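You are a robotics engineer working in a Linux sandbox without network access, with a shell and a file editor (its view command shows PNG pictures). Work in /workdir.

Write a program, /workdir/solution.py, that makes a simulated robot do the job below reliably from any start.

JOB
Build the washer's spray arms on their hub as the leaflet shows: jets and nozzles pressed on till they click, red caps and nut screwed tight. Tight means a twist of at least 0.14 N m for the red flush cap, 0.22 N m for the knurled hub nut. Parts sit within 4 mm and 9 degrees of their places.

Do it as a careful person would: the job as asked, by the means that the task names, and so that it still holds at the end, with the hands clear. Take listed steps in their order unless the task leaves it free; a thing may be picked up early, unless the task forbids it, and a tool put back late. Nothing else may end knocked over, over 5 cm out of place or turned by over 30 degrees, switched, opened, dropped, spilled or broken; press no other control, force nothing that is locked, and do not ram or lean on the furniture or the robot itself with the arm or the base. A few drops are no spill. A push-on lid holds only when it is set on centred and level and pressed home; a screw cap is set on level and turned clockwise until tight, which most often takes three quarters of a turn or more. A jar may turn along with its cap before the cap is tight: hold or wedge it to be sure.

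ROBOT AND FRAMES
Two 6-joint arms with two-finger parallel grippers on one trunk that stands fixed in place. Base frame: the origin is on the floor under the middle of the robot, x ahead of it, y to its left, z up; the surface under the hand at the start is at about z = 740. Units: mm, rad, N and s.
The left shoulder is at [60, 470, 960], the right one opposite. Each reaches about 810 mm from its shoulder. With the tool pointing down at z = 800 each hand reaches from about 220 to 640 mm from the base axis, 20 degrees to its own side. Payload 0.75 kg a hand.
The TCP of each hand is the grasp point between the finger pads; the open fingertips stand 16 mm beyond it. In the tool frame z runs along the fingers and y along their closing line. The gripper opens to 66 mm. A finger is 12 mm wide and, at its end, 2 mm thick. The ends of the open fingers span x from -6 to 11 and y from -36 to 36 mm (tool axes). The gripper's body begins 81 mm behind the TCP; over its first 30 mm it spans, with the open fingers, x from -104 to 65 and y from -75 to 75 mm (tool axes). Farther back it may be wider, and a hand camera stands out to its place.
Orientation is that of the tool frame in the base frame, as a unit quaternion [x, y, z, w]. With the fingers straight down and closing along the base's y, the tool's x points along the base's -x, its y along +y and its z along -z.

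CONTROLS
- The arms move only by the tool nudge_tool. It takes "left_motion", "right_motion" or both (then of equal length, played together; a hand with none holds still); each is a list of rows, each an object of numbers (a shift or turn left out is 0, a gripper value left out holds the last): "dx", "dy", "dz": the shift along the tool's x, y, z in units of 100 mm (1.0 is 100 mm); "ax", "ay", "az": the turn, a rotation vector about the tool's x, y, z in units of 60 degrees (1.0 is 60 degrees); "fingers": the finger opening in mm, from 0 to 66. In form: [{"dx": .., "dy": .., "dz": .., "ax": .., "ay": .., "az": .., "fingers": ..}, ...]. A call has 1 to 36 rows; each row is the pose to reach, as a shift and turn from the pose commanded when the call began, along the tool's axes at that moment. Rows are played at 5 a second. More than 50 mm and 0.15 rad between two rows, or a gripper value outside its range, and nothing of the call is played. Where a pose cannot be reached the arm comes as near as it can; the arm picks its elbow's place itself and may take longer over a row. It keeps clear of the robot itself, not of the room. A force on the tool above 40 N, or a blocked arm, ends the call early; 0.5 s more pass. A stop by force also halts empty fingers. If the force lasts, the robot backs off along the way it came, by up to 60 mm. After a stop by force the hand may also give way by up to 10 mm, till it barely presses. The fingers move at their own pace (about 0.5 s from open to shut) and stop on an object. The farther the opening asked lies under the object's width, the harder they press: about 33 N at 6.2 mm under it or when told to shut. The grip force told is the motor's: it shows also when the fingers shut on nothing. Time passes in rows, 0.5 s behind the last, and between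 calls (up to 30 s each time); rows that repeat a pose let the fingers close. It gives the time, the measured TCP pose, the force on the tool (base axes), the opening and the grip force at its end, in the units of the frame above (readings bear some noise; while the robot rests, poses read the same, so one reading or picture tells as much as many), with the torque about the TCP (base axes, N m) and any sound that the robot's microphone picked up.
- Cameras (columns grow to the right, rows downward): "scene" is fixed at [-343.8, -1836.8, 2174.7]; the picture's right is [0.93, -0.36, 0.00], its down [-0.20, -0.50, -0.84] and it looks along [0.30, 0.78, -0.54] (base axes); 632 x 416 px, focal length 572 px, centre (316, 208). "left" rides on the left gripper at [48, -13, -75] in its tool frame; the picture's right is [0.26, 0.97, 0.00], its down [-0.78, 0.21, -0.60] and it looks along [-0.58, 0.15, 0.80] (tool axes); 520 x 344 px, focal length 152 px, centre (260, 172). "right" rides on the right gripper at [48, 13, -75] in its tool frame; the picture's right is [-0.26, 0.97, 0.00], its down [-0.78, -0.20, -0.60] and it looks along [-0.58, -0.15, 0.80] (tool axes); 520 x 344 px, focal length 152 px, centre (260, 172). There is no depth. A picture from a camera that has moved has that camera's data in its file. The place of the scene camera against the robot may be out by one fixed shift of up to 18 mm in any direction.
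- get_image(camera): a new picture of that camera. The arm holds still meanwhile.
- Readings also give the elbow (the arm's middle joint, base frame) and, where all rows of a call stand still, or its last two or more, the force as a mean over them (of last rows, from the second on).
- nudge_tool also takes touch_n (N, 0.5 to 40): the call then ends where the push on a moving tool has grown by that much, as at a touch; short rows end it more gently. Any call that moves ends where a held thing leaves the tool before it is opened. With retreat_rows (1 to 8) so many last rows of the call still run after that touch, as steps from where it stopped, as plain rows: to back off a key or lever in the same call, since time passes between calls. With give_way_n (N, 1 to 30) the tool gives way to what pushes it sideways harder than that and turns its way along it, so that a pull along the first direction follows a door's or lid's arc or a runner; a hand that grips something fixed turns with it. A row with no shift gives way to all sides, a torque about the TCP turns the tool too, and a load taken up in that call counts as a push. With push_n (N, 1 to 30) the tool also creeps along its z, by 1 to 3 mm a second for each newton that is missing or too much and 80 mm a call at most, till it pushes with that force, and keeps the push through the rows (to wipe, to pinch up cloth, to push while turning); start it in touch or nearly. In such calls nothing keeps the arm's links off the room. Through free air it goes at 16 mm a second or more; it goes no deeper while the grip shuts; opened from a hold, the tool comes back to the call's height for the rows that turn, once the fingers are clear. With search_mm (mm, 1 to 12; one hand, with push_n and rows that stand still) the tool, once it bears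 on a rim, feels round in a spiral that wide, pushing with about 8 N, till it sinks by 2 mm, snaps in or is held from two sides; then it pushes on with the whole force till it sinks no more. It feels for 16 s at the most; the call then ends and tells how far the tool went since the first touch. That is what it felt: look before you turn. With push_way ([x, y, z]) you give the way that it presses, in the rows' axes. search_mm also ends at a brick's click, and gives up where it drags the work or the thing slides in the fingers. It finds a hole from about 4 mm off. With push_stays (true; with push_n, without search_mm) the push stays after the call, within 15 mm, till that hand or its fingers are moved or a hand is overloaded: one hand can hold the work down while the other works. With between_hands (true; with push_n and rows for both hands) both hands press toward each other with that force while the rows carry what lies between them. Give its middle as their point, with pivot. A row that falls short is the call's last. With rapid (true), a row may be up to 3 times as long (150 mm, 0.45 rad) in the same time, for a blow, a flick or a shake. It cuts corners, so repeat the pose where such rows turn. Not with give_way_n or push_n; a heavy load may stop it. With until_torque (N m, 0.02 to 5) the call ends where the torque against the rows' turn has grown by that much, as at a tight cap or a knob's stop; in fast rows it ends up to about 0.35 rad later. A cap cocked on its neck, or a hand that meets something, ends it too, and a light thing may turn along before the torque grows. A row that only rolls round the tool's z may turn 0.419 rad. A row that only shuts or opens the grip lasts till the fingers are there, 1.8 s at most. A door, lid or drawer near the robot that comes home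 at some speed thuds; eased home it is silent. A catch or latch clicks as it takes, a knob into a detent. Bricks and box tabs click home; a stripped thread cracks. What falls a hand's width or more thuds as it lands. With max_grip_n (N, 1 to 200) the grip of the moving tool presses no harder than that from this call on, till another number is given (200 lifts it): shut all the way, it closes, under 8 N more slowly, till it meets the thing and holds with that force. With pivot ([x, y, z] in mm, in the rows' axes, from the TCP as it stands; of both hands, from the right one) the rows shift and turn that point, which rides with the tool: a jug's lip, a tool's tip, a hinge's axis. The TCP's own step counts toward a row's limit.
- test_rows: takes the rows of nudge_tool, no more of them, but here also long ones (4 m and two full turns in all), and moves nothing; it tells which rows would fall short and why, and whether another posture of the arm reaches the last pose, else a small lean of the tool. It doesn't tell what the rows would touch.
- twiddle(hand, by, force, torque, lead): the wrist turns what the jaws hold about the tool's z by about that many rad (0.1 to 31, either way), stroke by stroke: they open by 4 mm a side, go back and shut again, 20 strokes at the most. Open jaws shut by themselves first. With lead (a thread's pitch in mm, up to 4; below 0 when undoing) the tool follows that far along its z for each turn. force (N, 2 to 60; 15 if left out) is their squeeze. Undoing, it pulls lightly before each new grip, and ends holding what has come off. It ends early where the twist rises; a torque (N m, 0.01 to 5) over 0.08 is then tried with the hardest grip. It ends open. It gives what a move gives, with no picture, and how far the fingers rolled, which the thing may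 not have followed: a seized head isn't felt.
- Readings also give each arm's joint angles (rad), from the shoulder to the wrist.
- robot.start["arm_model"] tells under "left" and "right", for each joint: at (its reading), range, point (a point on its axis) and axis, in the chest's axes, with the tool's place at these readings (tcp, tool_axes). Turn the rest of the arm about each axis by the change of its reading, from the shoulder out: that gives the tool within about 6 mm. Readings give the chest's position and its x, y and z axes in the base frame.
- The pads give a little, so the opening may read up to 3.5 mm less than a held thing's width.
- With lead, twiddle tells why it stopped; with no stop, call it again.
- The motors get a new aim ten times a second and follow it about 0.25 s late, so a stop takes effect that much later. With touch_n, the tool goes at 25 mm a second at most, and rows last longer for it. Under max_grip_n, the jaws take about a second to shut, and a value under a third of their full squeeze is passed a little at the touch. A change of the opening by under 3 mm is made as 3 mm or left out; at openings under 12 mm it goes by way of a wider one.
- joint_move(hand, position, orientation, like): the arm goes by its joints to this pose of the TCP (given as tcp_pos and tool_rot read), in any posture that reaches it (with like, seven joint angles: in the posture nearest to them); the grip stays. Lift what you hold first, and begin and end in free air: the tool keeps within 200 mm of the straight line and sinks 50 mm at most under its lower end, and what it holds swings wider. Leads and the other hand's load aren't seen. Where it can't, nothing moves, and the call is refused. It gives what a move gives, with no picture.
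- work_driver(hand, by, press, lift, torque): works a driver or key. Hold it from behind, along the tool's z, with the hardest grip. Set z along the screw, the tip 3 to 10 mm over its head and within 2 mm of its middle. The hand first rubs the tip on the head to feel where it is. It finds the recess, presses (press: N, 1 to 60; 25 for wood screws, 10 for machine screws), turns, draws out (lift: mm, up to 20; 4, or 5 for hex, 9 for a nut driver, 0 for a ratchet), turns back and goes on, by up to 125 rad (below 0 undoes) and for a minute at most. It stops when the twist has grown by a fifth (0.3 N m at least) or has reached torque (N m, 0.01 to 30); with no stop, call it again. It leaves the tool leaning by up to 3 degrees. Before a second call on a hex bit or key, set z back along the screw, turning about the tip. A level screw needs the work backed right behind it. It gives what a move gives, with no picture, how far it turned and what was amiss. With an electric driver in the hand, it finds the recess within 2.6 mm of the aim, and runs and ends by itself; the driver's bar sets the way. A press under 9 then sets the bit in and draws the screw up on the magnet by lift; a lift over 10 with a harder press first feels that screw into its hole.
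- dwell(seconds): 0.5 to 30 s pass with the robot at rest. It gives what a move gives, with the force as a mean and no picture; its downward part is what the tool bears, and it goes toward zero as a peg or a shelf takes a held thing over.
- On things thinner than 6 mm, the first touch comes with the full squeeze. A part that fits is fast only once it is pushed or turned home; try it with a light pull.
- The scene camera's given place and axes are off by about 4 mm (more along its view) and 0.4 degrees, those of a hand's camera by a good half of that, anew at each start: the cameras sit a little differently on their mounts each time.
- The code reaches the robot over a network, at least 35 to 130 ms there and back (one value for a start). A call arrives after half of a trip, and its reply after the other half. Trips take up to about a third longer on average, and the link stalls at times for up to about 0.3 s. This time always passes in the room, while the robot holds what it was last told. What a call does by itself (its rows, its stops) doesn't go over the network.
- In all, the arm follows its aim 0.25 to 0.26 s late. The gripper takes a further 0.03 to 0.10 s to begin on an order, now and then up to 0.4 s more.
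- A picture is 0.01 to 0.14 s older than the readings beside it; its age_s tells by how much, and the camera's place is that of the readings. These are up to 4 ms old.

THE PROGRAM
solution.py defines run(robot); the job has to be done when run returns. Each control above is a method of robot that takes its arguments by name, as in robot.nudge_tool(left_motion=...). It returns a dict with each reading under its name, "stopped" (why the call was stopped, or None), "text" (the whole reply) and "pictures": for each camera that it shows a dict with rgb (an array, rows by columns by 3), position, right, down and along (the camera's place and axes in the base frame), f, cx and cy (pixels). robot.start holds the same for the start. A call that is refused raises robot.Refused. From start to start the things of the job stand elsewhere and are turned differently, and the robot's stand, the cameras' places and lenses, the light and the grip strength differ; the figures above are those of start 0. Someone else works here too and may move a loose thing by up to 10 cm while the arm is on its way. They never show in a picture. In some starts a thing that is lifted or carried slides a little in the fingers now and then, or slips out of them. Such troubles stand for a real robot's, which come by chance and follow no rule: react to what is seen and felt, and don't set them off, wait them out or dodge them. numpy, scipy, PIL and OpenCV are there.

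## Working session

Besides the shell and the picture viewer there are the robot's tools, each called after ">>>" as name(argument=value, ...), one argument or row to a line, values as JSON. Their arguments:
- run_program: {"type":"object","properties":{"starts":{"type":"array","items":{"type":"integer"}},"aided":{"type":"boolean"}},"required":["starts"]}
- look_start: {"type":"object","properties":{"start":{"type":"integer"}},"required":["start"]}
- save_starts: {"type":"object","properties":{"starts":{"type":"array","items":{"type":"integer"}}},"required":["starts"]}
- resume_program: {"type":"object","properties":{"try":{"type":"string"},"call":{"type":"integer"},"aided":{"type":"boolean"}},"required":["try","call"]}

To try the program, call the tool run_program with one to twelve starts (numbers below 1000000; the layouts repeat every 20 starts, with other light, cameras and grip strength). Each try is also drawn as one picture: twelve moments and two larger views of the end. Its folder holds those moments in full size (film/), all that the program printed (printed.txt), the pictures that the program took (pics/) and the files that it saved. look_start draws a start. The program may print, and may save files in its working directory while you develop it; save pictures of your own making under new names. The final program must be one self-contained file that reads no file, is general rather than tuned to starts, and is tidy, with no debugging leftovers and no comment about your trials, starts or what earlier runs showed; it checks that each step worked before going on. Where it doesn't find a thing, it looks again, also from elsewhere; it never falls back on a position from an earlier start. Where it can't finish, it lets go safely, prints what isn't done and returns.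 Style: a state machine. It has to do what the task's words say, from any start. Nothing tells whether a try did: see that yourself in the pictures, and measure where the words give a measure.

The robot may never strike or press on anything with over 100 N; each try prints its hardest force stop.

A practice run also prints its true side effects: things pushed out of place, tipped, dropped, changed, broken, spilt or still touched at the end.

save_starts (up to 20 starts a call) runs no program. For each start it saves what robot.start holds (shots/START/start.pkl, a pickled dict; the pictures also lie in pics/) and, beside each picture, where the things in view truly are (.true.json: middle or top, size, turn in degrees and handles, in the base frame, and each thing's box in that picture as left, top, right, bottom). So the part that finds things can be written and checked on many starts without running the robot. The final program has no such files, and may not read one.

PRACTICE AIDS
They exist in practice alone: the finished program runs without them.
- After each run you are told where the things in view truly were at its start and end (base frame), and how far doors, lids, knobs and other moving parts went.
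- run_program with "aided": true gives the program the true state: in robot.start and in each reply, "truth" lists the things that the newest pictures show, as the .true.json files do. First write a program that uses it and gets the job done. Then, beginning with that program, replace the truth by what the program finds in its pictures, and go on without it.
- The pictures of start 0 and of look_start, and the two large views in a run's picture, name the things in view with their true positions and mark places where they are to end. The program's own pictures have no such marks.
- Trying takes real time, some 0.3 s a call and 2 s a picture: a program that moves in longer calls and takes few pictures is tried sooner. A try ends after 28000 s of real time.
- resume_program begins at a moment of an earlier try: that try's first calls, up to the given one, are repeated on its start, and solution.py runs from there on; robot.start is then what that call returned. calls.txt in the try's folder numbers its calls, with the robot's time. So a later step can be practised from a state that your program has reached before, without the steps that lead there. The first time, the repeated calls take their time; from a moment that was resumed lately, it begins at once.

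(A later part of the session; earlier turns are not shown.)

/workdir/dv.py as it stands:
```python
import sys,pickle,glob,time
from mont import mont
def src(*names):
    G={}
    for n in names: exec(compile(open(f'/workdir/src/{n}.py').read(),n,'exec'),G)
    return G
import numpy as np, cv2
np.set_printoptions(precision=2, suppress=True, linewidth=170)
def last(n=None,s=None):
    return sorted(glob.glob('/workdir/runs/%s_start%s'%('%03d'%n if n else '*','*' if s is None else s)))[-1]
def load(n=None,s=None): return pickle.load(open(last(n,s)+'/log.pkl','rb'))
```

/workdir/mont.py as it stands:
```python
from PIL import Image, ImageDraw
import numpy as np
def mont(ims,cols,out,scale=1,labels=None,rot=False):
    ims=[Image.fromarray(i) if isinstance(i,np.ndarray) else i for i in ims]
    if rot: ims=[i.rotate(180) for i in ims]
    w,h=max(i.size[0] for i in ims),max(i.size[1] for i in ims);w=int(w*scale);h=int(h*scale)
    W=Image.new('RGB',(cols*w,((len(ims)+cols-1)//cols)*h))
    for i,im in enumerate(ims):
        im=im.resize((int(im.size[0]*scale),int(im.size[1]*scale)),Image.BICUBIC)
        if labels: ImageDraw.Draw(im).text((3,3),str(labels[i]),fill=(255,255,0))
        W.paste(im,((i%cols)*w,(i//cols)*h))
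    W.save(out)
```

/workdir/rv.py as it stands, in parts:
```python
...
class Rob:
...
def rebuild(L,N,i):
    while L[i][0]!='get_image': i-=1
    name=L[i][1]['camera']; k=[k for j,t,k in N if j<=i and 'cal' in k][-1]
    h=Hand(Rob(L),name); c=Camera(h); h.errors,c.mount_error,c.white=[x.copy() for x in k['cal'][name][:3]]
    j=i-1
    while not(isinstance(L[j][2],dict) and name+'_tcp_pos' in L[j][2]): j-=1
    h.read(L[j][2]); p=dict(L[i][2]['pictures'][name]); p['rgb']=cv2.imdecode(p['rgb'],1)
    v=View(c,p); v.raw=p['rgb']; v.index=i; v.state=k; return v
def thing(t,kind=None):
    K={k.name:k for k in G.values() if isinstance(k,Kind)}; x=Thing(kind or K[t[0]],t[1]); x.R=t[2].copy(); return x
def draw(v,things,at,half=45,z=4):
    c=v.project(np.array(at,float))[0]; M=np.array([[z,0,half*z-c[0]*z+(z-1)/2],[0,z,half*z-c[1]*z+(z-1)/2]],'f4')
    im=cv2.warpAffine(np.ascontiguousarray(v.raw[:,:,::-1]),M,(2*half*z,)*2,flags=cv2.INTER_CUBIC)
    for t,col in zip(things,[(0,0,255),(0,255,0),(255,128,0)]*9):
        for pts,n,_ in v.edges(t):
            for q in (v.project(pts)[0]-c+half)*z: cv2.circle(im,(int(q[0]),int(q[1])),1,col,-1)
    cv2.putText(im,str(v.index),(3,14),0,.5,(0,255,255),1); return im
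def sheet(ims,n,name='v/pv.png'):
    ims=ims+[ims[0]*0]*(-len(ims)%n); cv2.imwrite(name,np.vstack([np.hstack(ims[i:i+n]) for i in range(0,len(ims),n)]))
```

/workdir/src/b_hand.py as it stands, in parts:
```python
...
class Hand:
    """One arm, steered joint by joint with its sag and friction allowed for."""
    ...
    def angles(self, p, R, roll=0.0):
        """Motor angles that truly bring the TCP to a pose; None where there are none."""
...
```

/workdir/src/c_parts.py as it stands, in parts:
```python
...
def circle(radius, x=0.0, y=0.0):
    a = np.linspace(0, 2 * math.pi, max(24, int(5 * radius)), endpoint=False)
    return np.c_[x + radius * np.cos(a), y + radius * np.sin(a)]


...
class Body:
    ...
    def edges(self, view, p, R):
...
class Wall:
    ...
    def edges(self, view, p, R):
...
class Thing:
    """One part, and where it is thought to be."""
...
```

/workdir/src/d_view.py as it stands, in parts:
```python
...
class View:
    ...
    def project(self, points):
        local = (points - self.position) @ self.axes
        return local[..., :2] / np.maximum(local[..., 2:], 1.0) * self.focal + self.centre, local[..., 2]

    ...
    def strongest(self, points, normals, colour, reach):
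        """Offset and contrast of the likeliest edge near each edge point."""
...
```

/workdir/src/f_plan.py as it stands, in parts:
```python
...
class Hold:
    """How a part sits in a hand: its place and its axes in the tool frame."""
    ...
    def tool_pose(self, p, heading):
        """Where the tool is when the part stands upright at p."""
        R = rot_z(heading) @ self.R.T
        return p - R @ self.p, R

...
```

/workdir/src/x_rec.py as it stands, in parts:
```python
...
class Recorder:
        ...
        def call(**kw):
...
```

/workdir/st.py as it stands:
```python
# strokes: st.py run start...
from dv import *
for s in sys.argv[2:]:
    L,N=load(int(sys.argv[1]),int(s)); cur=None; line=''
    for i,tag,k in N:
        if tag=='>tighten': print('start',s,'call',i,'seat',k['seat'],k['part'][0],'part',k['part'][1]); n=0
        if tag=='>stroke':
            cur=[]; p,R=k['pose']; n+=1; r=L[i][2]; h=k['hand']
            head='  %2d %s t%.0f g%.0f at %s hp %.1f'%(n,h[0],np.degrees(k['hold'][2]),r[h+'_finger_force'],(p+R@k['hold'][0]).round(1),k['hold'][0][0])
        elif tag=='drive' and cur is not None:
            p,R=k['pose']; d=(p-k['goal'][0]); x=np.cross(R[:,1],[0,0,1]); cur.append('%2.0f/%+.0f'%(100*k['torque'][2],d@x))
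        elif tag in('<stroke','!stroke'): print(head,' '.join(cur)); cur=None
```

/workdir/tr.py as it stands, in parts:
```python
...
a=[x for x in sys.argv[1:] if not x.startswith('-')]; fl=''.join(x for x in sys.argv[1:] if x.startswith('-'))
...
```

```bash
cd /workdir && cat src/d_view.py | sed -n 1,267p
```

```text
# ---------------------------------------------------------------- pictures

# A finger in the tool frame, y counted from its inner face: convex lumps, and edges with the span used.
FINGER_LUMPS = ([(8.6, 2.4, 16), (8.6, 0, 16), (-1, 0, 16), (21, 28, -44), (21, 0, -44), (-26, 5, -55), (-26, 28, -55)],
                [(x, y, z) for x, z in ((19, -38), (26, -45), (29, -52), (24, -62), (-20, -62)) for y in (0, 26)])
FINGER_EDGES = (((8.6, 2.45, 16), (15.94, 18.15, -20), 0.1, 0.8), ((6, 0, 16), (-0.88, 0, 16), 0.25, 0.75),
                ((-0.88, 0, 16), (-21.17, 5.64, -40), 0.05, 0.8))
EDGE_SHRINK = 0.3       # pixels by which a light ground eats into a darker thing


class Camera:
    """The camera on a hand."""

    def __init__(self, hand):
        self.hand = hand
        picture = hand.robot.start["pictures"][hand.name]
        p, R = forward(hand.side, hand.q)
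        self.mount, self.mount_axes = R.T @ (picture["position"] - p), R.T @ self.axes(picture)
        self.mount_error = np.zeros(3)
        self.white = np.full(3, 140.0)

    @staticmethod
    def axes(picture):
        left, _, right = np.linalg.svd(np.array([picture[k] for k in ("right", "down", "along")], float).T)
        return left @ right

    def shoot(self):
        return View(self, self.hand.robot.get_image(camera=self.hand.name)["pictures"][self.hand.name])

    def learn_white(self, views):
        """Takes the table's colour as neutral."""
        xs, ys = np.arange(320, 660, 8.0), np.arange(-400, 400, 8.0)
        colours = np.vstack([image[seen > 0] for view in views for image, seen in [view.ground(TABLE, xs, ys)]])
        colours = colours[colours.max(1) * self.white.max() < 245]
        self.white = self.white * np.median(colours / (colours[:, 1:2] + 0.01), 0) * np.median(colours[:, 1])

    def learn_mount(self, views):
        """Finds from the fingers' edges how the camera truly sits against them."""
        for reach in (12, 8, 5, 3, 2):
            rows, misses = [], []
            for view in views:
                view.place()
                for sign, (a, b, begin, end) in itertools.product((1, -1), FINGER_EDGES):
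                    points = view.on_finger(np.linspace(a, b, 2), sign)
                    ends, inside = view.project(points)[0], view.project(view.on_finger([(0, 3, -5)], sign))[0][0]
                    normal = (ends[1] - ends[0])[::-1] * [1, -1] / norm(ends[1] - ends[0])
                    normal *= np.sign(normal @ (ends[0] - inside))
                    count = max(3, int(norm(ends[1] - ends[0]) * (end - begin) / 4))
                    points = points[0] + np.linspace(begin, end, count)[:, None] * (points[1] - points[0])
                    normals = np.tile(normal, (count, 1))
                    offset, contrast = view.strongest(points, normals, DARK, reach)
                    rows.append((-view.gradient(points, normals) @ view.tool[1])[contrast > 0.12])
                    misses.append(offset[contrast > 0.12])
            J, miss = np.vstack(rows), np.concatenate(misses)
            step = np.zeros(3)
            for _ in range(8):
                weight = 1 / (1 + ((miss - J @ step) / (reach / 4)) ** 2)
                step = np.linalg.solve(J.T @ (J * weight[:, None]) + np.eye(3), J.T @ (weight * miss))
            self.mount_error += step


class View:
    """One picture, with the place that it was taken from."""

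    def __init__(self, camera, picture):
        self.camera, self.hand, self.opening = camera, camera.hand, camera.hand.opening
        R = camera.axes(picture) @ camera.mount_axes.T
        self.q = fit_angles(self.hand.side, self.hand.q, picture["position"] - R @ camera.mount, R, 300)
        self.focal, self.centre = float(picture["f"]), np.array([picture["cx"], picture["cy"]], float)
        self.rgb = cv2.GaussianBlur(picture["rgb"].astype("f4"), (0, 0), 0.6)
        self.wobble = np.zeros(6)
        self.place()
        self.mask_fingers()

    def place(self):
        """Puts the camera where the arm's known errors and this picture's own wobble say."""
        self.tool = p, R = self.hand.pose(self.q)
        R = R @ from_rotvec(self.hand.errors[15:])
        self.position = p + R @ (self.camera.mount + self.camera.mount_error) + self.wobble[:3]
        self.axes = from_rotvec(self.wobble[3:]) @ R @ self.camera.mount_axes

    def by_errors(self):
        """How the camera shifts and turns with each of the arm's errors."""
        side, (p, R), foot = self.hand.side, self.tool, shoulder(self.hand.side)
        bent = self.q + joint_errors(side, self.q, self.hand.errors)
        joints = jacobian(side, bent, self.position - self.hand.errors[10:13])
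        flat = np.eye(3)[:2]
        return np.hstack([joints, joints[:, 1:5] * gravity_torque(side, self.q)[1:5], np.eye(6)[:, :3],
                          np.hstack([np.cross(flat, self.position - foot), flat]).T,
                          np.hstack([np.cross(R.T, self.position - p), R.T]).T])

    def on_finger(self, points, sign):
        points = (np.array(points, float) + [0, self.opening / 2, 0]) * [1, sign, 1]
        return points @ self.tool[1].T + self.tool[0]

    def mask_fingers(self):
        self.hidden = np.zeros(self.rgb.shape[:2], "u1")
        self.hidden[int(self.centre[1] + 0.5 * self.focal):] = 1
        for sign, lump in itertools.product((1, -1), FINGER_LUMPS):
            self.mask(self.on_finger(lump, sign))
        self.hidden[:2] = self.hidden[:, :2] = self.hidden[:, -2:] = 1

    def mask(self, points):
        hull = cv2.convexHull(self.project(points)[0].astype("i4"))
        cv2.fillConvexPoly(self.hidden, hull, 1)
        cv2.polylines(self.hidden, [hull], True, 1, 7)

    def project(self, points):
        local = (points - self.position) @ self.axes
        return local[..., :2] / np.maximum(local[..., 2:], 1.0) * self.focal + self.centre, local[..., 2]

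    def at_height(self, pixel, z):
        ray = self.axes @ np.r_[(pixel - self.centre) / self.focal, 1]
        return self.position + ray * (z - self.position[2]) / min(ray[2], -1e-3)

    def shows(self, points):
        pixels, depth = self.project(points)
        column, row = np.clip(pixels, 0, np.array(self.hidden.shape[::-1]) - 1).astype(int).T
        return (self.hidden[row, column].T == 0) & (depth > 15)

    def sample(self, pixels):
        pixels = (pixels - 0.5).astype("f4")
        colours = cv2.remap(self.rgb, pixels[..., 0], pixels[..., 1], cv2.INTER_LINEAR, borderMode=cv2.BORDER_REPLICATE)
        return colours / self.camera.white.astype("f4")

    def ground(self, z, xs, ys):
        """The picture laid flat on a level plane (rows along y), and its pixels per mm there."""
        points = np.stack(np.broadcast_arrays(xs[None], ys[:, None], z), -1)
        pixels, depth = self.project(points)
        sharpness = self.focal * np.sqrt(max(self.position[2] - z, 0) / np.maximum(depth, 15) ** 3)
        steep = self.position[2] - z > 0.4 * np.linalg.norm(points - self.position, axis=-1)
        return self.sample(pixels), sharpness * steep * self.shows(points)

    def gradient(self, points, normals):
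        """Pixels that edge points move along their normals for each mm of shift."""
        local = (points - self.position) @ self.axes
        sideways = -(normals * local[:, :2]).sum(1) / local[:, 2]
        return np.c_[normals, sideways] * self.focal / local[:, 2:] @ self.axes.T

    def contrasts(self, points, normals, colour, reach):
        """Contrast across each edge point, at offsets of half a pixel out to reach."""
        steps = np.arange(-math.ceil(2 * reach) - 3, math.ceil(2 * reach) + 4) / 2
        across = self.project(points)[0][:, None] + steps[:, None] * normals[:, None]
        along = normals[:, None, ::-1] * [1, -1]
        profile = (self.sample(across - along) + self.sample(across) + self.sample(across + along)) / 3
        change = profile[:, :-4] - profile[:, 4:]
        if colour is ANY:
            return steps[2:-2], np.linalg.norm(change, axis=2) / 1.7
        return steps[2:-2] + EDGE_SHRINK, change @ np.array(colour, "f4")

    def strongest(self, points, normals, colour, reach):
        """Offset and contrast of the likeliest edge near each edge point."""
        steps, contrast = self.contrasts(points, normals, colour, reach)
        before, middle, after = contrast[:, :-2], contrast[:, 1:-1], contrast[:, 2:]
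        peaks = np.where((middle >= before) & (middle >= after), middle, 0)
        best = np.arange(len(points)), np.argmax(peaks * np.exp(-0.5 * (steps[1:-1] / reach) ** 2), 1)
        bend = np.minimum(before - 2 * middle + after, -1e-6)[best]
        return steps[1:-1][best[1]] + np.clip(0.25 * (before - after)[best] / bend, -0.5, 0.5), peaks[best]

    def edges(self, thing):
        """The visible edge points of a thing, piece by piece."""
        for piece in thing.kind.pieces:
            points, normals = piece.edges(self, thing.p, thing.R)
            visible = self.shows(points) & (np.linalg.norm(points - self.position, axis=1) < 480)
            if visible.sum() >= 3:
                yield points[visible], normals[visible], piece.colour

    def spots(self, kind, z):
        """Middles of the patches that have a part's colour and size, at its height over z."""
        r, g, b = (self.rgb / self.camera.white.astype("f4")).transpose(2, 0, 1)
        total = r + g + b + 0.2
        coloured_as = {JET: (b - r > 0.16 * total) & (b > 1.25 * g), CAP: (r - g > 0.22 * total) & (g < 1.5 * b + 0.1),
                       NOZZLE: (g - b > 0.14 * total) & (r - g < 0.2 * total) & (r > 0.95 * g),
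                       SPACER: (g - r > 0.12 * total) & (g > 1.15 * b)}[kind]
        _, _, sizes, middles = cv2.connectedComponentsWithStats(coloured_as.astype("u1"))
        found = []
        for size, middle in zip(sizes[1:], middles[1:]):
            p = self.at_height(middle + 0.5, z + kind.height / 2) - UP * kind.height / 2
            if size[4] < 10 or norm(p - self.position) > 520 or self.position[2] - z < 0.25 * norm(p - self.position):
                continue
            points = kind.pieces[0].points + p
            area = cv2.contourArea(cv2.convexHull(self.project(points)[0].astype("f4")))
            if 0.5 * area < size[4] < 1.6 * area and self.shows(points).mean() > 0.85:
                found.append(p)
        return found


# ---------------------------------------------------------------- fitting shapes to pictures

ERROR_SPREAD = np.r_[[0.012] * 3, [0.035] * 3, 0.001, 0.001, 0.006, 0.006, [5.0] * 3, [0.004] * 2, [0.004] * 3]
FAINTEST_EDGE = 0.05
EDGE_SWELL = 0.3        # pixels by which all of a thing's edges may look too far in or out


def spread(level, height, yaw=1e-5, tilt=1e-5):
    """Covariance of a shift (mm) and a turn (rad)."""
    return np.diag(np.array([level, level, height, tilt, tilt, yaw]) ** 2.0)


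WOBBLE = spread(0.5, 0.5, 0.003, 0.003)


def adjust(views, things, reaches, doubts, wobbles=None, hands=()):
    """Moves things, and corrects the hands given, till the drawn edges lie on the seen ones.
    doubts and wobbles are the prior covariances of the things and of the views."""
    priors = [np.diag(ERROR_SPREAD ** 2)] * len(hands) + list(doubts) + list(wobbles or [WOBBLE] * len(views))
    information = block_diag(*map(np.linalg.inv, priors))
    ends = np.cumsum([len(prior) for prior in priors])
    slot = dict(zip([*hands, *things, *views], np.split(np.arange(ends[-1]), ends[:-1])))
    x = np.concatenate([hand.errors for hand in hands] + [np.zeros(6 * len(things))] + [v.wobble for v in views])
    for reach in reaches:
        blocks, tally = [], {thing: np.zeros(2) for thing in things}
        for view in views:
            view.place()
            by_errors = view.by_errors() if view.hand in hands else None
            for thing in things:
                pieces = [(points, normals, *view.strongest(points, normals, colour, reach))
                          for points, normals, colour in view.edges(thing)]
                if not pieces:
                    continue
                points, normals, offset, contrast = map(np.concatenate, zip(*pieces))
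                tally[thing] += ((contrast > FAINTEST_EDGE) & (abs(offset) < 1.2)).sum(), len(offset)
                g = view.gradient(points, normals)
                by_view = -np.hstack([g, np.cross(points - view.position, g)])
                J, columns = [g, np.cross(points - thing.p, g), by_view], [slot[thing], slot[view]]
                if by_errors is not None:
                    J, columns = J + [by_view @ by_errors], columns + [slot[view.hand]]
                weight = (contrast > FAINTEST_EDGE) / (0.5 ** 2 + (0.05 / (contrast + 1e-6)) ** 2)
                blocks.append((np.hstack(J), np.concatenate(columns), offset, weight))
        step = np.zeros(len(x))
        for scale in (reach, reach / 2, reach / 3):
            H, b = information.copy(), -information @ x
            for J, columns, offset, weight in blocks:
                weight = weight / (1 + ((offset - J @ step[columns]) / scale) ** 2) ** 2
                weighted = J.T * weight
                weighted -= np.outer(weighted.sum(1), weight) / (weight.sum() + EDGE_SWELL ** -2)
                H[np.ix_(columns, columns)] += weighted @ J
                b[columns] += weighted @ offset
            step = np.linalg.solve(H, b)
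        x += step
        for hand in hands:
            hand.errors = x[slot[hand]]
        for thing in things:
            thing.p, thing.R = thing.p + step[slot[thing][:3]], from_rotvec(step[slot[thing][3:]]) @ thing.R
            thing.match = tally[thing][0] / max(tally[thing][1], 12)
        for view in views:
            view.wobble = x[slot[view]]
            view.place()


def snap(views, thing, distance, turn=0.0):
    """Shifts and turns a thing to where its edges have most contrast, trying all of a small range."""
    shifts = np.linspace(-distance, distance, 2 * min(int(distance / 0.7), 12) + 1)
    turns = np.linspace(-turn, turn, 2 * min(int(turn / 0.006), 16) + 1)
    tries = np.array(list(itertools.product(shifts, shifts, turns)))
    score = -0.2 * np.linalg.norm(tries / [distance, distance, turn + 1e-9], axis=1)
    for view in views:
        for points, normals, colour in view.edges(thing):
            g = view.gradient(points, normals)
            offsets = np.c_[g[:, :2], np.cross(points - thing.p, g)[:, 2]] @ tries.T
            steps, contrast = view.contrasts(points, normals, colour, min(abs(offsets).max() + 1, 60))
            index = np.clip(np.round((offsets - steps[0]) * 2).astype(int), 0, len(steps) - 1)
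            score += np.take_along_axis(np.tanh(contrast / 0.2), index, 1).sum(0)
    x, y, yaw = tries[np.argmax(score)]
    thing.p, thing.R = thing.p + [x, y, 0], rot_z(yaw) @ thing.R
```

```bash
cd /workdir && cat rv.py; cat > tt.py <<'E'
# truth of a named thing at picture calls: tt.py run start name call...
from dv import *
L,N=load(int(sys.argv[1]),int(sys.argv[2]))
for c in map(int,sys.argv[4:]):
    while L[c][0]!='get_image': c-=1
    for t in L[c][2].get('truth',[]):
        if sys.argv[3] in t['name']: print(c,t['name'],t['centre'],'yaw',t['yaw'],'tilt',t['tilt'],t['foot_top_z'])
E
python3 tt.py 29 5 wash 103 111 114 121; python3 tt.py 29 9 wash 144 152 154 156; python3 - <<'E'
import sys; sys.path.insert(0,'/workdir')
from dv import *
ims=[]
for s,cs in((5,(111,114)),(9,(152,154))):
    L,N=load(29,s); row=[]
    for c in cs:
        p=L[c][2]['pictures'][L[c][1]['camera']]; row.append(cv2.resize(cv2.imdecode(p['rgb'],1)[:,:,::-1].copy(),None,fx=1.4,fy=1.4))
    ims.append(np.hstack(row))
cv2.imwrite('v/pv.png',np.vstack(ims))
E
```

```text
# rebuild views from a log
from dv import *
G=src('a_kin','b_hand','c_parts','d_view','e_survey','f_plan'); globals().update({k:v for k,v in G.items() if not k.startswith('__')})
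class Rob:
    def __init__(s,L): s.start=L[0][2]
def rebuild(L,N,i):
    while L[i][0]!='get_image': i-=1
    name=L[i][1]['camera']; k=[k for j,t,k in N if j<=i and 'cal' in k][-1]
    h=Hand(Rob(L),name); c=Camera(h); h.errors,c.mount_error,c.white=[x.copy() for x in k['cal'][name][:3]]
    j=i-1
    while not(isinstance(L[j][2],dict) and name+'_tcp_pos' in L[j][2]): j-=1
    h.read(L[j][2]); p=dict(L[i][2]['pictures'][name]); p['rgb']=cv2.imdecode(p['rgb'],1)
    v=View(c,p); v.raw=p['rgb']; v.index=i; v.state=k; return v
def thing(t,kind=None):
    K={k.name:k for k in G.values() if isinstance(k,Kind)}; x=Thing(kind or K[t[0]],t[1]); x.R=t[2].copy(); return x
def draw(v,things,at,half=45,z=4):
    c=v.project(np.array(at,float))[0]; M=np.array([[z,0,half*z-c[0]*z+(z-1)/2],[0,z,half*z-c[1]*z+(z-1)/2]],'f4')
    im=cv2.warpAffine(np.ascontiguousarray(v.raw[:,:,::-1]),M,(2*half*z,)*2,flags=cv2.INTER_CUBIC)
    for t,col in zip(things,[(0,0,255),(0,255,0),(255,128,0)]*9):
        for pts,n,_ in v.edges(t):
            for q in (v.project(pts)[0]-c+half)*z: cv2.circle(im,(int(q[0]),int(q[1])),1,col,-1)
    cv2.putText(im,str(v.index),(3,14),0,.5,(0,255,255),1); return im
def sheet(ims,n,name='v/pv.png'):
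    ims=ims+[ims[0]*0]*(-len(ims)%n); cv2.imwrite(name,np.vstack([np.hstack(ims[i:i+n]) for i in range(0,len(ims),n)]))
103 grey wash arm [490.0, 195.0, 756.0] yaw 0.0 tilt 0 [740.0, 773.0]
111 grey wash arm [508.0, -34.0, 899.0] yaw -90.0 tilt 0 [882.0, 916.0]
114 grey wash arm [318.0, 229.0, 765.0] yaw -45.0 tilt 1 [746.0, 783.0]
121 grey wash arm [328.0, 222.0, 756.0] yaw -46.0 tilt 0 [740.0, 773.0]
143 grey wash arm [470.0, 245.0, 756.0] yaw 0.0 tilt 0 [740.0, 773.0]
152 grey wash arm [512.0, 9.0, 911.0] yaw -90.0 tilt 0 [894.0, 928.0]
154 grey wash arm [470.0, -2.0, 894.0] yaw -90.0 tilt 1 [875.0, 914.0]
156 grey wash arm [284.0, 318.0, 780.0] yaw -90.0 tilt 1 [760.0, 801.0]
```

View /workdir/v/pv.png

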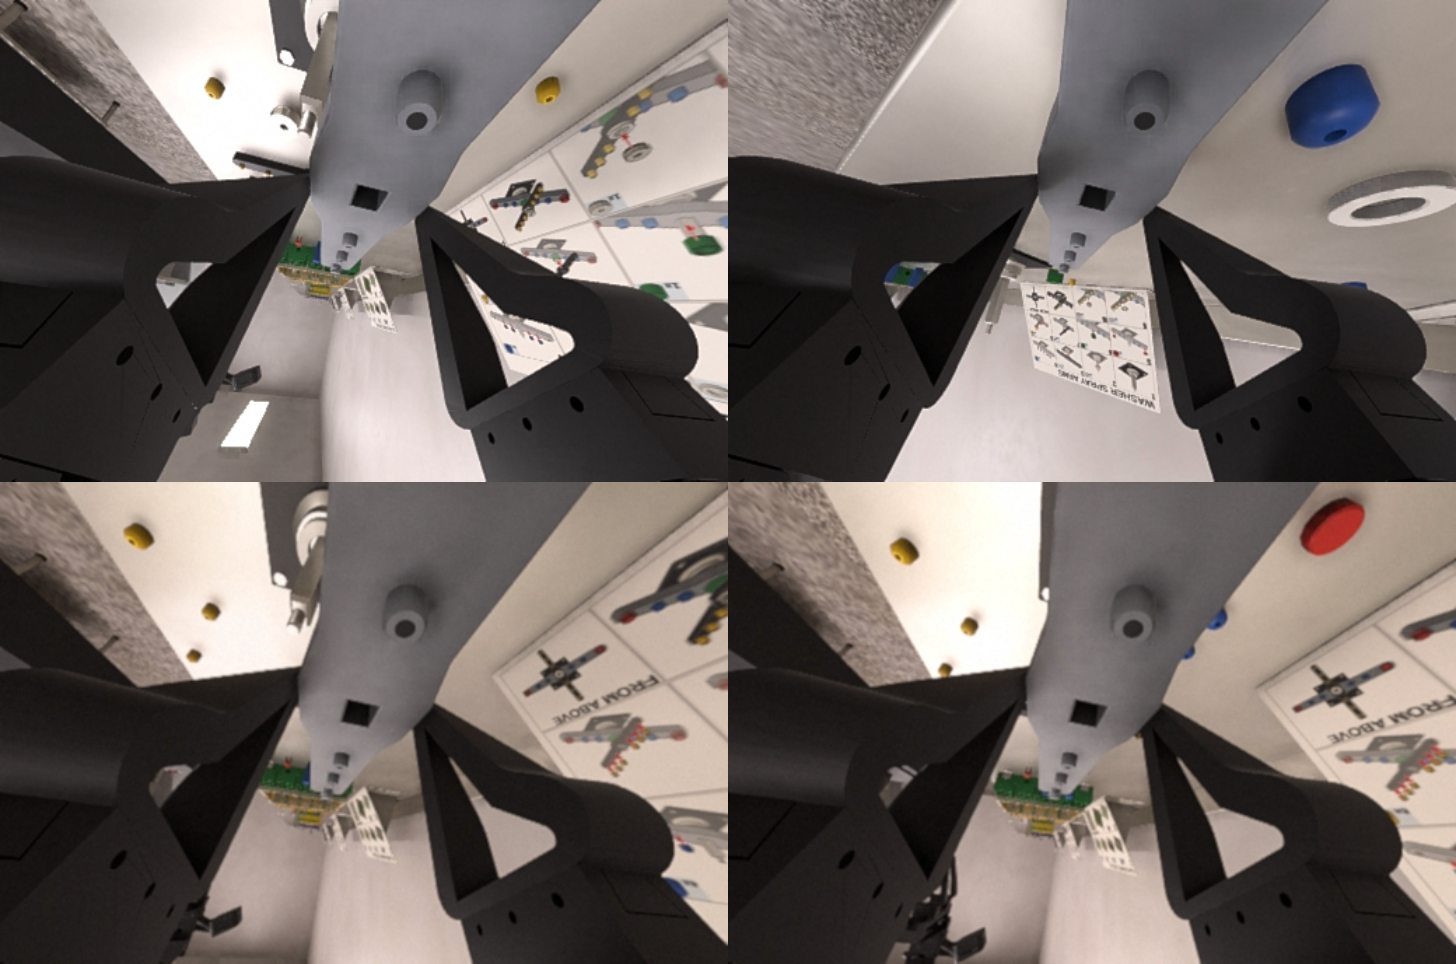

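```bash
cd /workdir && python3 - <<'E'
from rv import *
L,N=load(29,9); ims=[]
for c in (152,154):
    v=rebuild(L,N,c); a=[k for i,t,k in N if t=='adjust' and i==c][0]; th=thing(a['after'][0])
    im=cv2.resize(np.ascontiguousarray(v.raw[:,:,::-1]),None,fx=3,fy=3,interpolation=cv2.INTER_CUBIC)
    for pts,n,col in v.edges(th):
        off,con=v.strongest(pts,n,col,1.5)
        for q,o,cc in zip(v.project(pts)[0]*3,off,con): cv2.circle(im,(int(q[0]),int(q[1])),2,(0,255,0) if cc>.05 and abs(o)<1.2 else (0,0,255) if cc<=.05 else (255,0,0),-1)
    ims.append(im[:700,550:1400])
cv2.imwrite('v/pv.png',np.hstack(ims))
E
python3 tr.py 29 9 170 180 -d | cut -c1-200; python3 - <<'E'
import sys; sys.path.insert(0,'/workdir')
from dv import *
L,N=load(29,9)
for i in (177,178): print(L[i][0],len(L[i][1].get('left_motion',[])),L[i][2]['left_joint angles'],L[i][2]['left_tcp_pos'],L[i][2]['left_force'],L[i][2]['text'][-300:])
E
```

```text
   170 drive l at [280.4 318.8 765.3] miss [-0.1 0.0 0.0] [0.0 0.0 -0.0] F [-0 -0 -0] T [0.19 0.02 0.01] op 51.6  
   171 drive l at [279.8 319.0 755.4] miss [-0.7 0.7 -0.3] [0.3 0.3 -0.1] F [1 -0 -6] T [0.02 -0.06 0.01] op 51.6  
171 348s >line_up  l seat 1
   173 drive l at [505.9 9.1 896.5] miss [-2.9 -1.0 -0.5] [-0.5 0.0 -0.3] F [-9 8 -2] T [0.00 0.05 -0.04] op 51.6  
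   175 drive l at [464.4 -2.0 876.3] miss [-0.6 -1.3 -6.9] [0.2 0.6 0.0] F [11 -10 -2] T [0.05 0.09 0.02] op 51.6  
176 360s >set_aside  l seat 1
176 360s >put_down  l seat 1
   178 drive l at [323.2 401.2 778.2] miss [0.0 0.0 0.0] [0.0 0.0 0.0] F [-16 5 40] T [0.05 0.14 0.07] op 51.6  
178 370s !put_down Setback('the left hand was stopped: stopped in row 5 (left hand): the force on the tool passed its limit at 49 N (the readings')
178 370s >recover  l seat 1
   179 drive l at [322.8 402.4 780.6] miss [-0.3 1.2 2.4] [0.0 -0.0 0.8] F [2 -1 -2] T [-0.09 0.05 -0.05] op 51.6  
   180 drive l at [323.2 402.2 874.3] miss [-0.3 1.2 6.4] [-0.4 -0.8 1.2] F [0 0 -6] T [-0.03 -0.02 -0.02] op 51.6  
nudge_tool 36 [0.476, -0.059, 0.0, 2.648, -0.819, 0.344, 1.489] [312.7, 395.2, 823.7] [0.4, -1.2, 2.5] 
nudge_tool 5 [0.469, 0.058, 0.0, 2.655, -1.248, 0.271, 1.92] [320.5, 395.0, 801.2] [2.1, 0.2, -0.9] .222]
chest position: [0.1, 0.1, 960.0]
chest axes: [[1.0, 0.0, 0.0], [0.0, 1.0, 0.0], [0.0, 0.0, 1.0]]
stops so far: 1, the hardest at 49 N
stopped in row 5 (left hand): the force on the tool passed its limit at 49 N (the readings are from after the stop); the commanded pose is now the measured one
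```

View /workdir/v/pv.png

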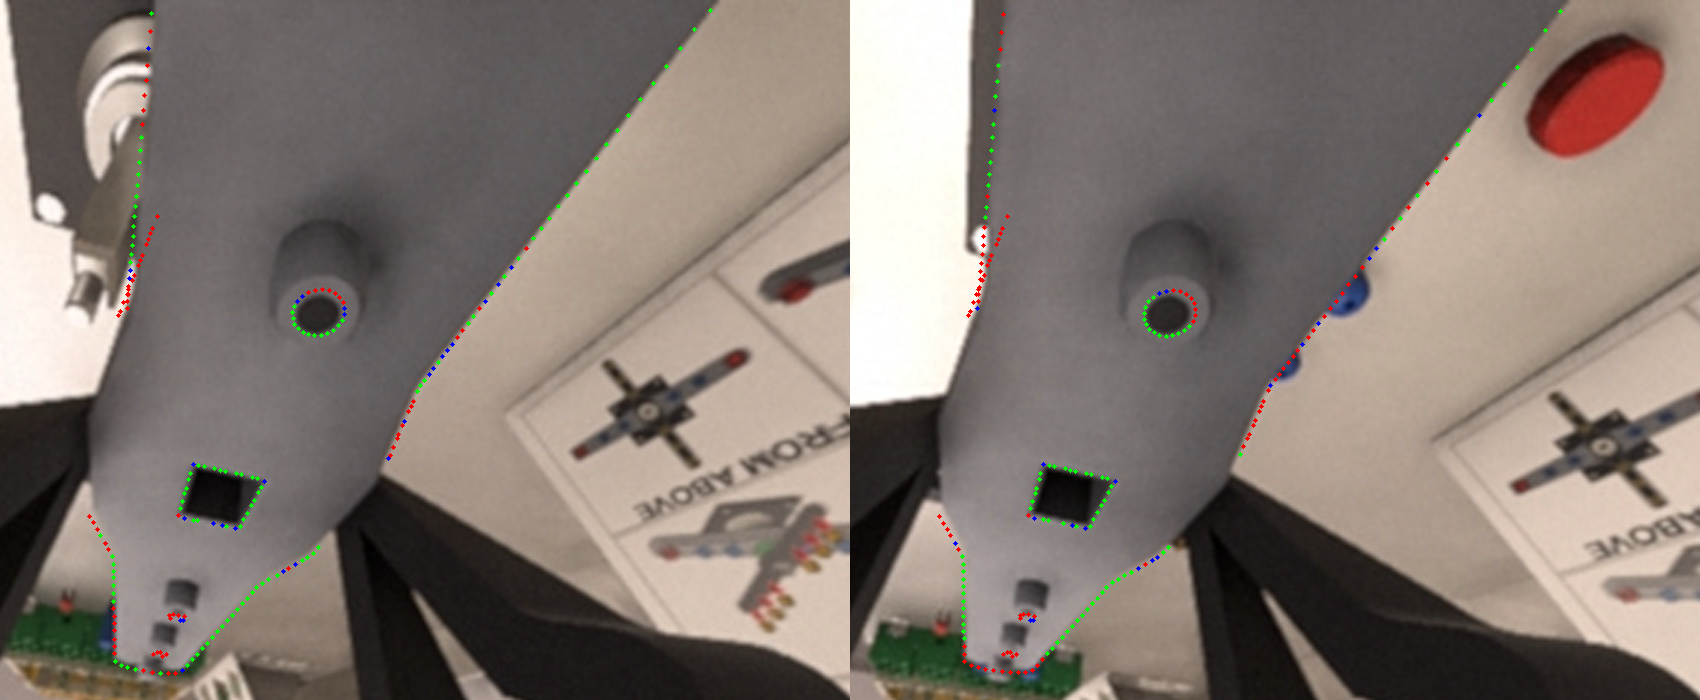

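```bash
cd /workdir && python3 - <<'E'
from rv import *
L,N=load(29,9)
for i,t,k in N:
    if t in('!put_down','>put_down') and i in (176,178,203,207):
        p,R=k['pose']; hp,hR,_=k['hold']; P=p+R@hp; RR=R@hR
        print(i,t,'tcp',p,'z',R[:,2],'ends',P+RR[:,0]*172,P-RR[:,0]*172,'place',k['move'][4][1],np.degrees(k['move'][5]))
        if t=='>put_down':
            h=Hand(Rob(L),'left'); h.errors=k['cal']['left'][0]; H=Hold(h,WASH_ARM,k['hold'][2]); print(' q0',h.angles(p,R),'q1',h.angles(*H.tool_pose(k['move'][4][1]+UP*25,k['move'][5])))
print(L[175][2]['left_joint angles'])
E
python3 tr.py 29 15 | grep -B3 -A3 '!' | cut -c1-150 | head -30; python3 st.py 29 15 | cut -c1-130 | sed -n 1,60p
```

```text
176 >put_down tcp [464.93  -1.79 900.81] z [ 0.01 -0.39 -0.92] ends [ 465.03 -173.96  875.82] [463.77 170.03 876.79] place [313.76 399.89 740.  ] 14.999999999999998
 q0 [ 0.77  0.84  0.83  0.33  1.16 -0.89] q1 [ 0.48  0.1   2.68 -1.43  0.24  2.12]
178 !put_down tcp [322.01 401.28 802.71] z [ 0.41  0.12 -0.91] ends [489.2  445.65 784.14] [157.11 356.71 772.3 ] place [313.76 399.89 740.  ] 14.999999999999998
203 >put_down tcp [463.55  -0.89 898.68] z [ 0.01 -0.38 -0.93] ends [ 463.45 -172.86  873.66] [462.51 171.13 876.85] place [313.76 399.89 740.  ] 14.999999999999998
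 q0 [ 0.77  0.84  0.84  0.31  1.16 -0.88] q1 [ 0.48  0.1   2.68 -1.43  0.24  2.12]
207 !put_down tcp [325.24 399.09 799.3 ] z [ 0.42  0.11 -0.9 ] ends [492.53 443.81 784.64] [161.02 353.62 767.21] place [313.76 399.89 740.  ] 14.999999999999998
[0.771, 0.843, 0.0, 0.829, 0.325, 1.155, -0.89]
85 202s >line_up  l seat 0
91 213s >slide_on  l seat 0
103 232s >check  l seat 0
104 232s !check Setback('it is not seen sitting home')
104 232s >recover  l seat 0
107 237s >search  l seat 0
111 242s >take_up [4.3] l seat 0
111 242s >fetch  l seat 0 white ring [522.3 7.9 774.3] cost 5.5 left tilt 35 pick -45 place [524.5 7.4 770.0] -45
118 253s !grip Setback('the fingers shut to 20 mm')
118 253s !fetch Setback('the fingers shut to 20 mm')
118 253s >recover  l seat 0
121 258s >search  l seat 0
125 264s >take_up [9.6] l seat 0
125 264s >fetch  l seat 0 white ring [520.8 7.7 779.6] cost 5.5 left tilt 24 pick -45 place [524.5 7.4 770.0] -30
133 277s !grip Setback('the fingers shut to 17 mm')
133 277s !fetch Setback('the fingers shut to 17 mm')
133 277s >recover  l seat 0
136 281s >search  l seat 0
140 287s >take_up [3.9] l seat 0
--
719 1228s >line_up  r seat 7
727 1241s >set_on  r seat 7
735 1253s >tighten  r seat 7
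1162 1837s !tighten Setback('it does not get tight')
1162 1837s >recover  r seat 7
1165 1841s >search  r seat 7
1169 1847s >take_up [0.4] r seat 7
1169 1847s >tighten  r seat 7
1276 1984s !tighten Setback('it does not get tight')
1276 1984s >recover  r seat 7
start 15 call 433 seat 6 red cap part [523.04 159.43 803.  ]
   1 l t0 g33 at [525.5 160.6 805.8] hp 5.4  8/+1 12/+1  7/+0  9/-0  8/+1  5/-0  9/-0  9/-0
   2 l t0 g33 at [529.2 160.5 805.5] hp 4.7 13/+1 11/+1  8/+1 11/+1 11/-0 11/-0 11/-1  6/-0
   3 l t0 g33 at [530.4 161.5 804.8] hp 2.5 15/+1 11/+0 10/+1  7/+1 10/+1 10/+1  7/+2 12/+2
   4 l t0 g33 at [531.8 160.5 804.2] hp 2.7  9/-0  5/+0 16/+0 16/+0 13/+0 10/+0 11/+0 10/+0
   5 l t0 g34 at [531.4 160.9 804.5] hp 3.5 10/+0 12/+0 13/-0 14/+0 10/+1  8/+1  7/+1 14/+1
   6 l t0 g32 at [530.5 161.4 804.2] hp 2.8 13/-1  9/+1 13/+1 12/+0  8/+1 10/+2 10/+2  7/+2
   7 l t0 g33 at [531.  160.5 804.6] hp 2.6 11/+1 15/+0 14/-2 11/+1 11/-1  9/+0  4/+0 10/-0
   8 l t0 g33 at [531.  161.2 803.5] hp 1.8  7/+0 10/-2 12/-0  7/+1 13/+2  8/+2 11/+3 12/+3
   9 l t0 g33 at [530.6 160.7 803.1] hp 2.1  9/+0  7/+1 20/+1 33/+1
  10 l t0 g33 at [530.5 159.7 802.9] hp 5.5 26/+1 51/+2
  11 l t0 g34 at [529.9 160.  803.5] hp 3.6 28/+1
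  12 l t0 g33 at [528.8 160.6 803.1] hp 2.8 24/+2 52/+1
  13 l t0 g33 at [527.7 160.9 803.6] hp 1.8 23/+1 50/+2
  14 l t0 g33 at [526.1 160.1 802.1] hp 3.8 24/+2 47/+1
  15 l t0 g33 at [524.1 160.2 803. ] hp 4.3 20/+1 43/+1
  16 l t0 g33 at [527.7 160.3 802.1] hp 3.4 26/+2 54/+1
  17 l t0 g33 at [526.1 160.2 803. ] hp 4.5 26/+2 51/+2
  18 l t0 g33 at [524.2 159.8 803. ] hp 3.7 25/+3 37/+1
  19 l t0 g33 at [525.8 160.2 802.9] hp 2.7 24/+1 42/+1
  20 l t0 g33 at [526.8 160.  803. ] hp 3.7 30/+2
  21 l t0 g32 at [530.  160.9 803.2] hp 5.0 25/+1 54/+1
  22 l t0 g33 at [524.3 160.9 803. ] hp 0.8 13/+1  8/+0 42/-0
  23 l t0 g33 at [526.8 160.9 802.8] hp 2.4 25/+1 44/+1
  24 l t0 g33 at [527.1 160.1 803.1] hp 3.8 32/+1
  25 l t0 g33 at [530.2 160.6 803.2] hp 2.4 30/+1
start 15 call 735 seat 7 red cap part [ 526.39 -144.55  803.  ]
   1 r t12 g32 at [ 525.3 -144.3  805.7] hp 4.1 11/-0  9/-0  5/-0  9/-0  8/+1  5/+2 12/+3 11/+5
   2 r t12 g33 at [ 524.9 -144.5  805.2] hp 5.1 12/-0 11/-1  8/-1 12/+0  4/+1 10/+2 11/+3 12/+4
   3 r t12 g33 at [ 522.7 -144.9  805.3] hp 6.3 10/-1  9/-0 10/+0  7/-0 12/+0 10/+1 12/+3 10/+3
   4 r t12 g33 at [ 522.6 -144.8  804.7] hp 6.9 13/-0  6/-0  8/-0  4/-0  6/+1  7/+2  8/+3  8/+4
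   5 r t12 g33 at [ 522.2 -145.1  805.9] hp 5.9 12/+0 10/-1 12/-1  9/-1 11/-0  8/-0  9/+1  7/+3
   6 r t12 g33 at [ 519.6 -145.5  804.4] hp 6.4 10/-0 10/-0  7/-0  6/-1  8/+0  9/+1  6/+2 12/+3
   7 r t12 g33 at [ 517.6 -145.6  803.7] hp 5.6 10/-0 13/+0  9/+0  9/+0  9/+1  9/+2  8/+2 11/+3
   8 r t12 g33 at [ 516.6 -145.6  803.9] hp 6.0  6/+0  8/+1  9/+1 11/+1  6/+2 11/+2 13/+3 11/+3
   9 r t12 g33 at [ 517.3 -145.8  802.9] hp 6.3  7/+0 15/-0 29/-0
  10 r t12 g32 at [ 519.3 -146.1  803.2] hp 6.1 37/-1
  11 r t12 g33 at [ 518.  -145.9  803.4] hp 6.5 21/-2 45/-0
  12 r t12 g33 at [ 517.3 -146.   804. ] hp 7.2 19/-2 42/-2
  13 r t12 g33 at [ 516.6 -145.8  803.5] hp 7.3 17/-3 43/-1
  14 r t12 g33 at [ 518.7 -145.9  802.9] hp 5.5 18/-1 44/-0
  15 r t12 g33 at [ 517.5 -145.8  802.8] hp 6.5 16/-1 46/-1
  16 r t12 g33 at [ 519.1 -145.9  803.2] hp 6.8 17/-1 42/-1
  17 r t12 g33 at [ 517.5 -145.6  803.3] hp 6.0 13/-1 43/-1
  18 r t12 g33 at [ 516.6 -145.7  803.2] hp 7.1 16/-2 43/-2
  19 r t12 g33 at [ 517.6 -146.1  802.8] hp 5.5 18/-1 43/-0
  20 r t12 g33 at [ 517.  -146.   802.9] hp 7.3 16/-2 38/-0
  21 r t12 g33 at [ 516.8 -145.6  803. ] hp 6.9 15/-2 41/-1
  22 r t12 g33 at [ 518.9 -146.   802.7] hp 6.5 20/-1 35/+0
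  23 r t12 g34 at [ 517.  -145.8  801.7] hp 6.6 15/-1 46/+1
  24 r t12 g33 at [ 521.1 -146.   802.5] hp 6.4 28/-1
  25 r t12 g32 at [ 522.5 -145.6  802.7] hp 6.4 27/-1 45/+0
  26 r t12 g33 at [ 519.7 -145.6  802.9] hp 6.5 23/-1 41/-0
  27 r t12 g33 at [ 518.8 -145.4  803.9] hp 6.3 12/-1 43/-0
  28 r t12 g33 at [ 519.2 -145.7  803.3] hp 6.2 20/-0 44/-0
  29 r t12 g33 at [ 518.  -145.5  802.8] hp 6.4 15/-0 46/+2
  30 r t12 g33 at [ 521.3 -145.9  803.1] hp 6.4 20/-1 41/-1
  31 r t12 g34 at [ 517.6 -145.3  803.8] hp 5.9 16/-1 45/+0
  32 r t12 g33 at [ 520.5 -145.9  802.9] hp 7.2 23/-0 46/+1
  33 r t12 g33 at [ 517.8 -146.1  803.1] hp 6.2 15/-1 44/-1
```

```bash
cd /workdir && python3 tr.py 29 15 85 104 -d -a | cut -c1-150; python3 tt.py 29 15 thrust 104 109 | grep -v " 744"; python3 - <<'E'
from rv import *
L,N=load(29,15); ims=[]
for c in (104,109,111):
    v=rebuild(L,N,c); a=[k for i,t,k in N if t=='adjust' and i==104][0]; th=thing(a['after'][0]); t0=Thing(RING,[524.5,7.4,770])
    ims.append(draw(v,[th,t0],t0.p,half=45,z=5))
sheet(ims,3)
E
```

```text
   85 drive l at [434.3 68.8 750.6] miss [-0.4 0.1 -3.4] [0.2 0.2 -0.2] F [2 -3 -5] T [-0.05 -0.08 -0.01] op 38.3  
85 202s >line_up  l seat 0
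   86 drive l at [523.2 7.3 911.7] miss [-1.3 -0.2 0.7] [0.3 0.1 0.1] F [-10 9 -2] T [-0.01 -0.07 0.08] op 38.3  
   87 adj white ring [524.6 6.8 911.6] moved [1.8 -1.2 -0.0] [-0.8 -0.5 0.0] m 0.94
   87 hold [5.3 0.4 19.4] [-0.1 -157.0 -0.3]
   87 adj hub [523.8 8.1 740.2] moved [-0.8 0.7 0.2] [-0.0 0.0 -0.0] m 0.94
   88 drive l at [524.5 8.9 881.9] miss [0.7 0.8 -1.3] [-0.0 -0.0 -0.1] F [11 -11 -0] T [0.01 0.02 -0.03] op 38.3  
   89 adj white ring [524.4 8.9 880.7] moved [0.8 -0.6 -0.9] [-0.5 -0.1 0.0] m 0.88
   89 hold [4.8 0.5 20.6] [-0.1 -157.3 -0.6]
   89 adj hub [523.5 8.1 740.5] moved [-1.1 0.6 0.5] [-0.0 0.0 -0.0] m 0.94
   90 drive l at [524.2 7.1 862.0] miss [0.7 -0.9 2.5] [-0.2 -0.1 -0.1] F [2 -1 2] T [0.11 0.06 -0.04] op 38.3  
   91 drive l at [524.1 7.8 860.3] miss [0.6 -0.2 0.9] [-0.1 0.0 -0.1] F [1 -0 1] T [0.05 0.10 -0.09] op 38.3  
91 213s >slide_on  l seat 0
   92 drive l at [524.1 7.9 849.4] miss [0.5 -0.1 4.9] [-0.1 -0.3 0.3] F [-1 1 4] T [-0.02 0.02 -0.06] op 38.3  
   93 drive l at [526.4 7.6 847.8] miss [0.8 -0.4 3.3] [-0.1 -0.3 0.0] F [1 -1 3] T [0.05 0.01 -0.02] op 38.3  
   94 drive l at [524.8 5.5 837.4] miss [-1.6 -1.9 3.6] [-0.6 -0.1 0.0] F [1 -2 2] T [0.04 0.01 0.01] op 38.3  
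   95 drive l at [525.8 6.1 825.8] miss [-0.7 -1.3 2.3] [-0.2 -0.3 -0.2] F [1 -1 3] T [-0.01 0.09 0.08] op 38.3  
   96 drive l at [526.2 6.7 814.0] miss [-0.3 -0.8 2.2] [0.0 -0.3 0.1] F [-1 1 2] T [0.05 0.08 -0.01] op 38.3  
   97 drive l at [526.0 6.4 802.0] miss [-0.5 -1.1 2.0] [-0.1 -0.2 -0.0] F [-2 1 3] T [0.03 0.00 0.02] op 38.3  
   98 drive l at [526.1 6.7 790.6] miss [-0.4 -0.9 2.6] [-0.1 -0.3 -0.1] F [1 -3 3] T [0.04 0.04 0.08] op 38.3  
   99 drive l at [526.1 6.7 778.4] miss [-0.3 -0.8 1.8] [-0.2 0.0 -0.1] F [-2 1 2] T [0.08 -0.02 -0.07] op 38.3  
   100 drive l at [526.2 6.7 772.0] miss [-0.2 -0.8 3.0] [-0.2 0.1 -0.1] F [0 1 2] T [0.01 0.04 -0.03] op 38.3  
   101 drive l at [525.9 6.8 772.9] miss [-0.3 0.1 0.9] [0.1 0.1 0.1] F [-4 4 -2] T [0.00 -0.12 0.00] op 38.3  
   103 drive l at [525.4 7.4 789.7] miss [-0.7 0.6 -3.3] [0.2 0.1 0.0] F [1 -1 -4] T [-0.12 -0.01 0.04] op 56.3  
103 232s >check  l seat 0
   104 adj white ring [519.8 10.6 771.6] moved [-1.8 1.7 1.6] [-0.0 -0.0 0.0] m 0.49
104 232s !check Setback('it is not seen sitting home')
104 232s >recover  l seat 0
104 white thrust ring [520.0, 0.0, 774.0] yaw -126.0 tilt 0 [770.0, 779.0]
109 white thrust ring [520.0, 0.0, 774.0] yaw -126.0 tilt 0 [770.0, 779.0]
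```

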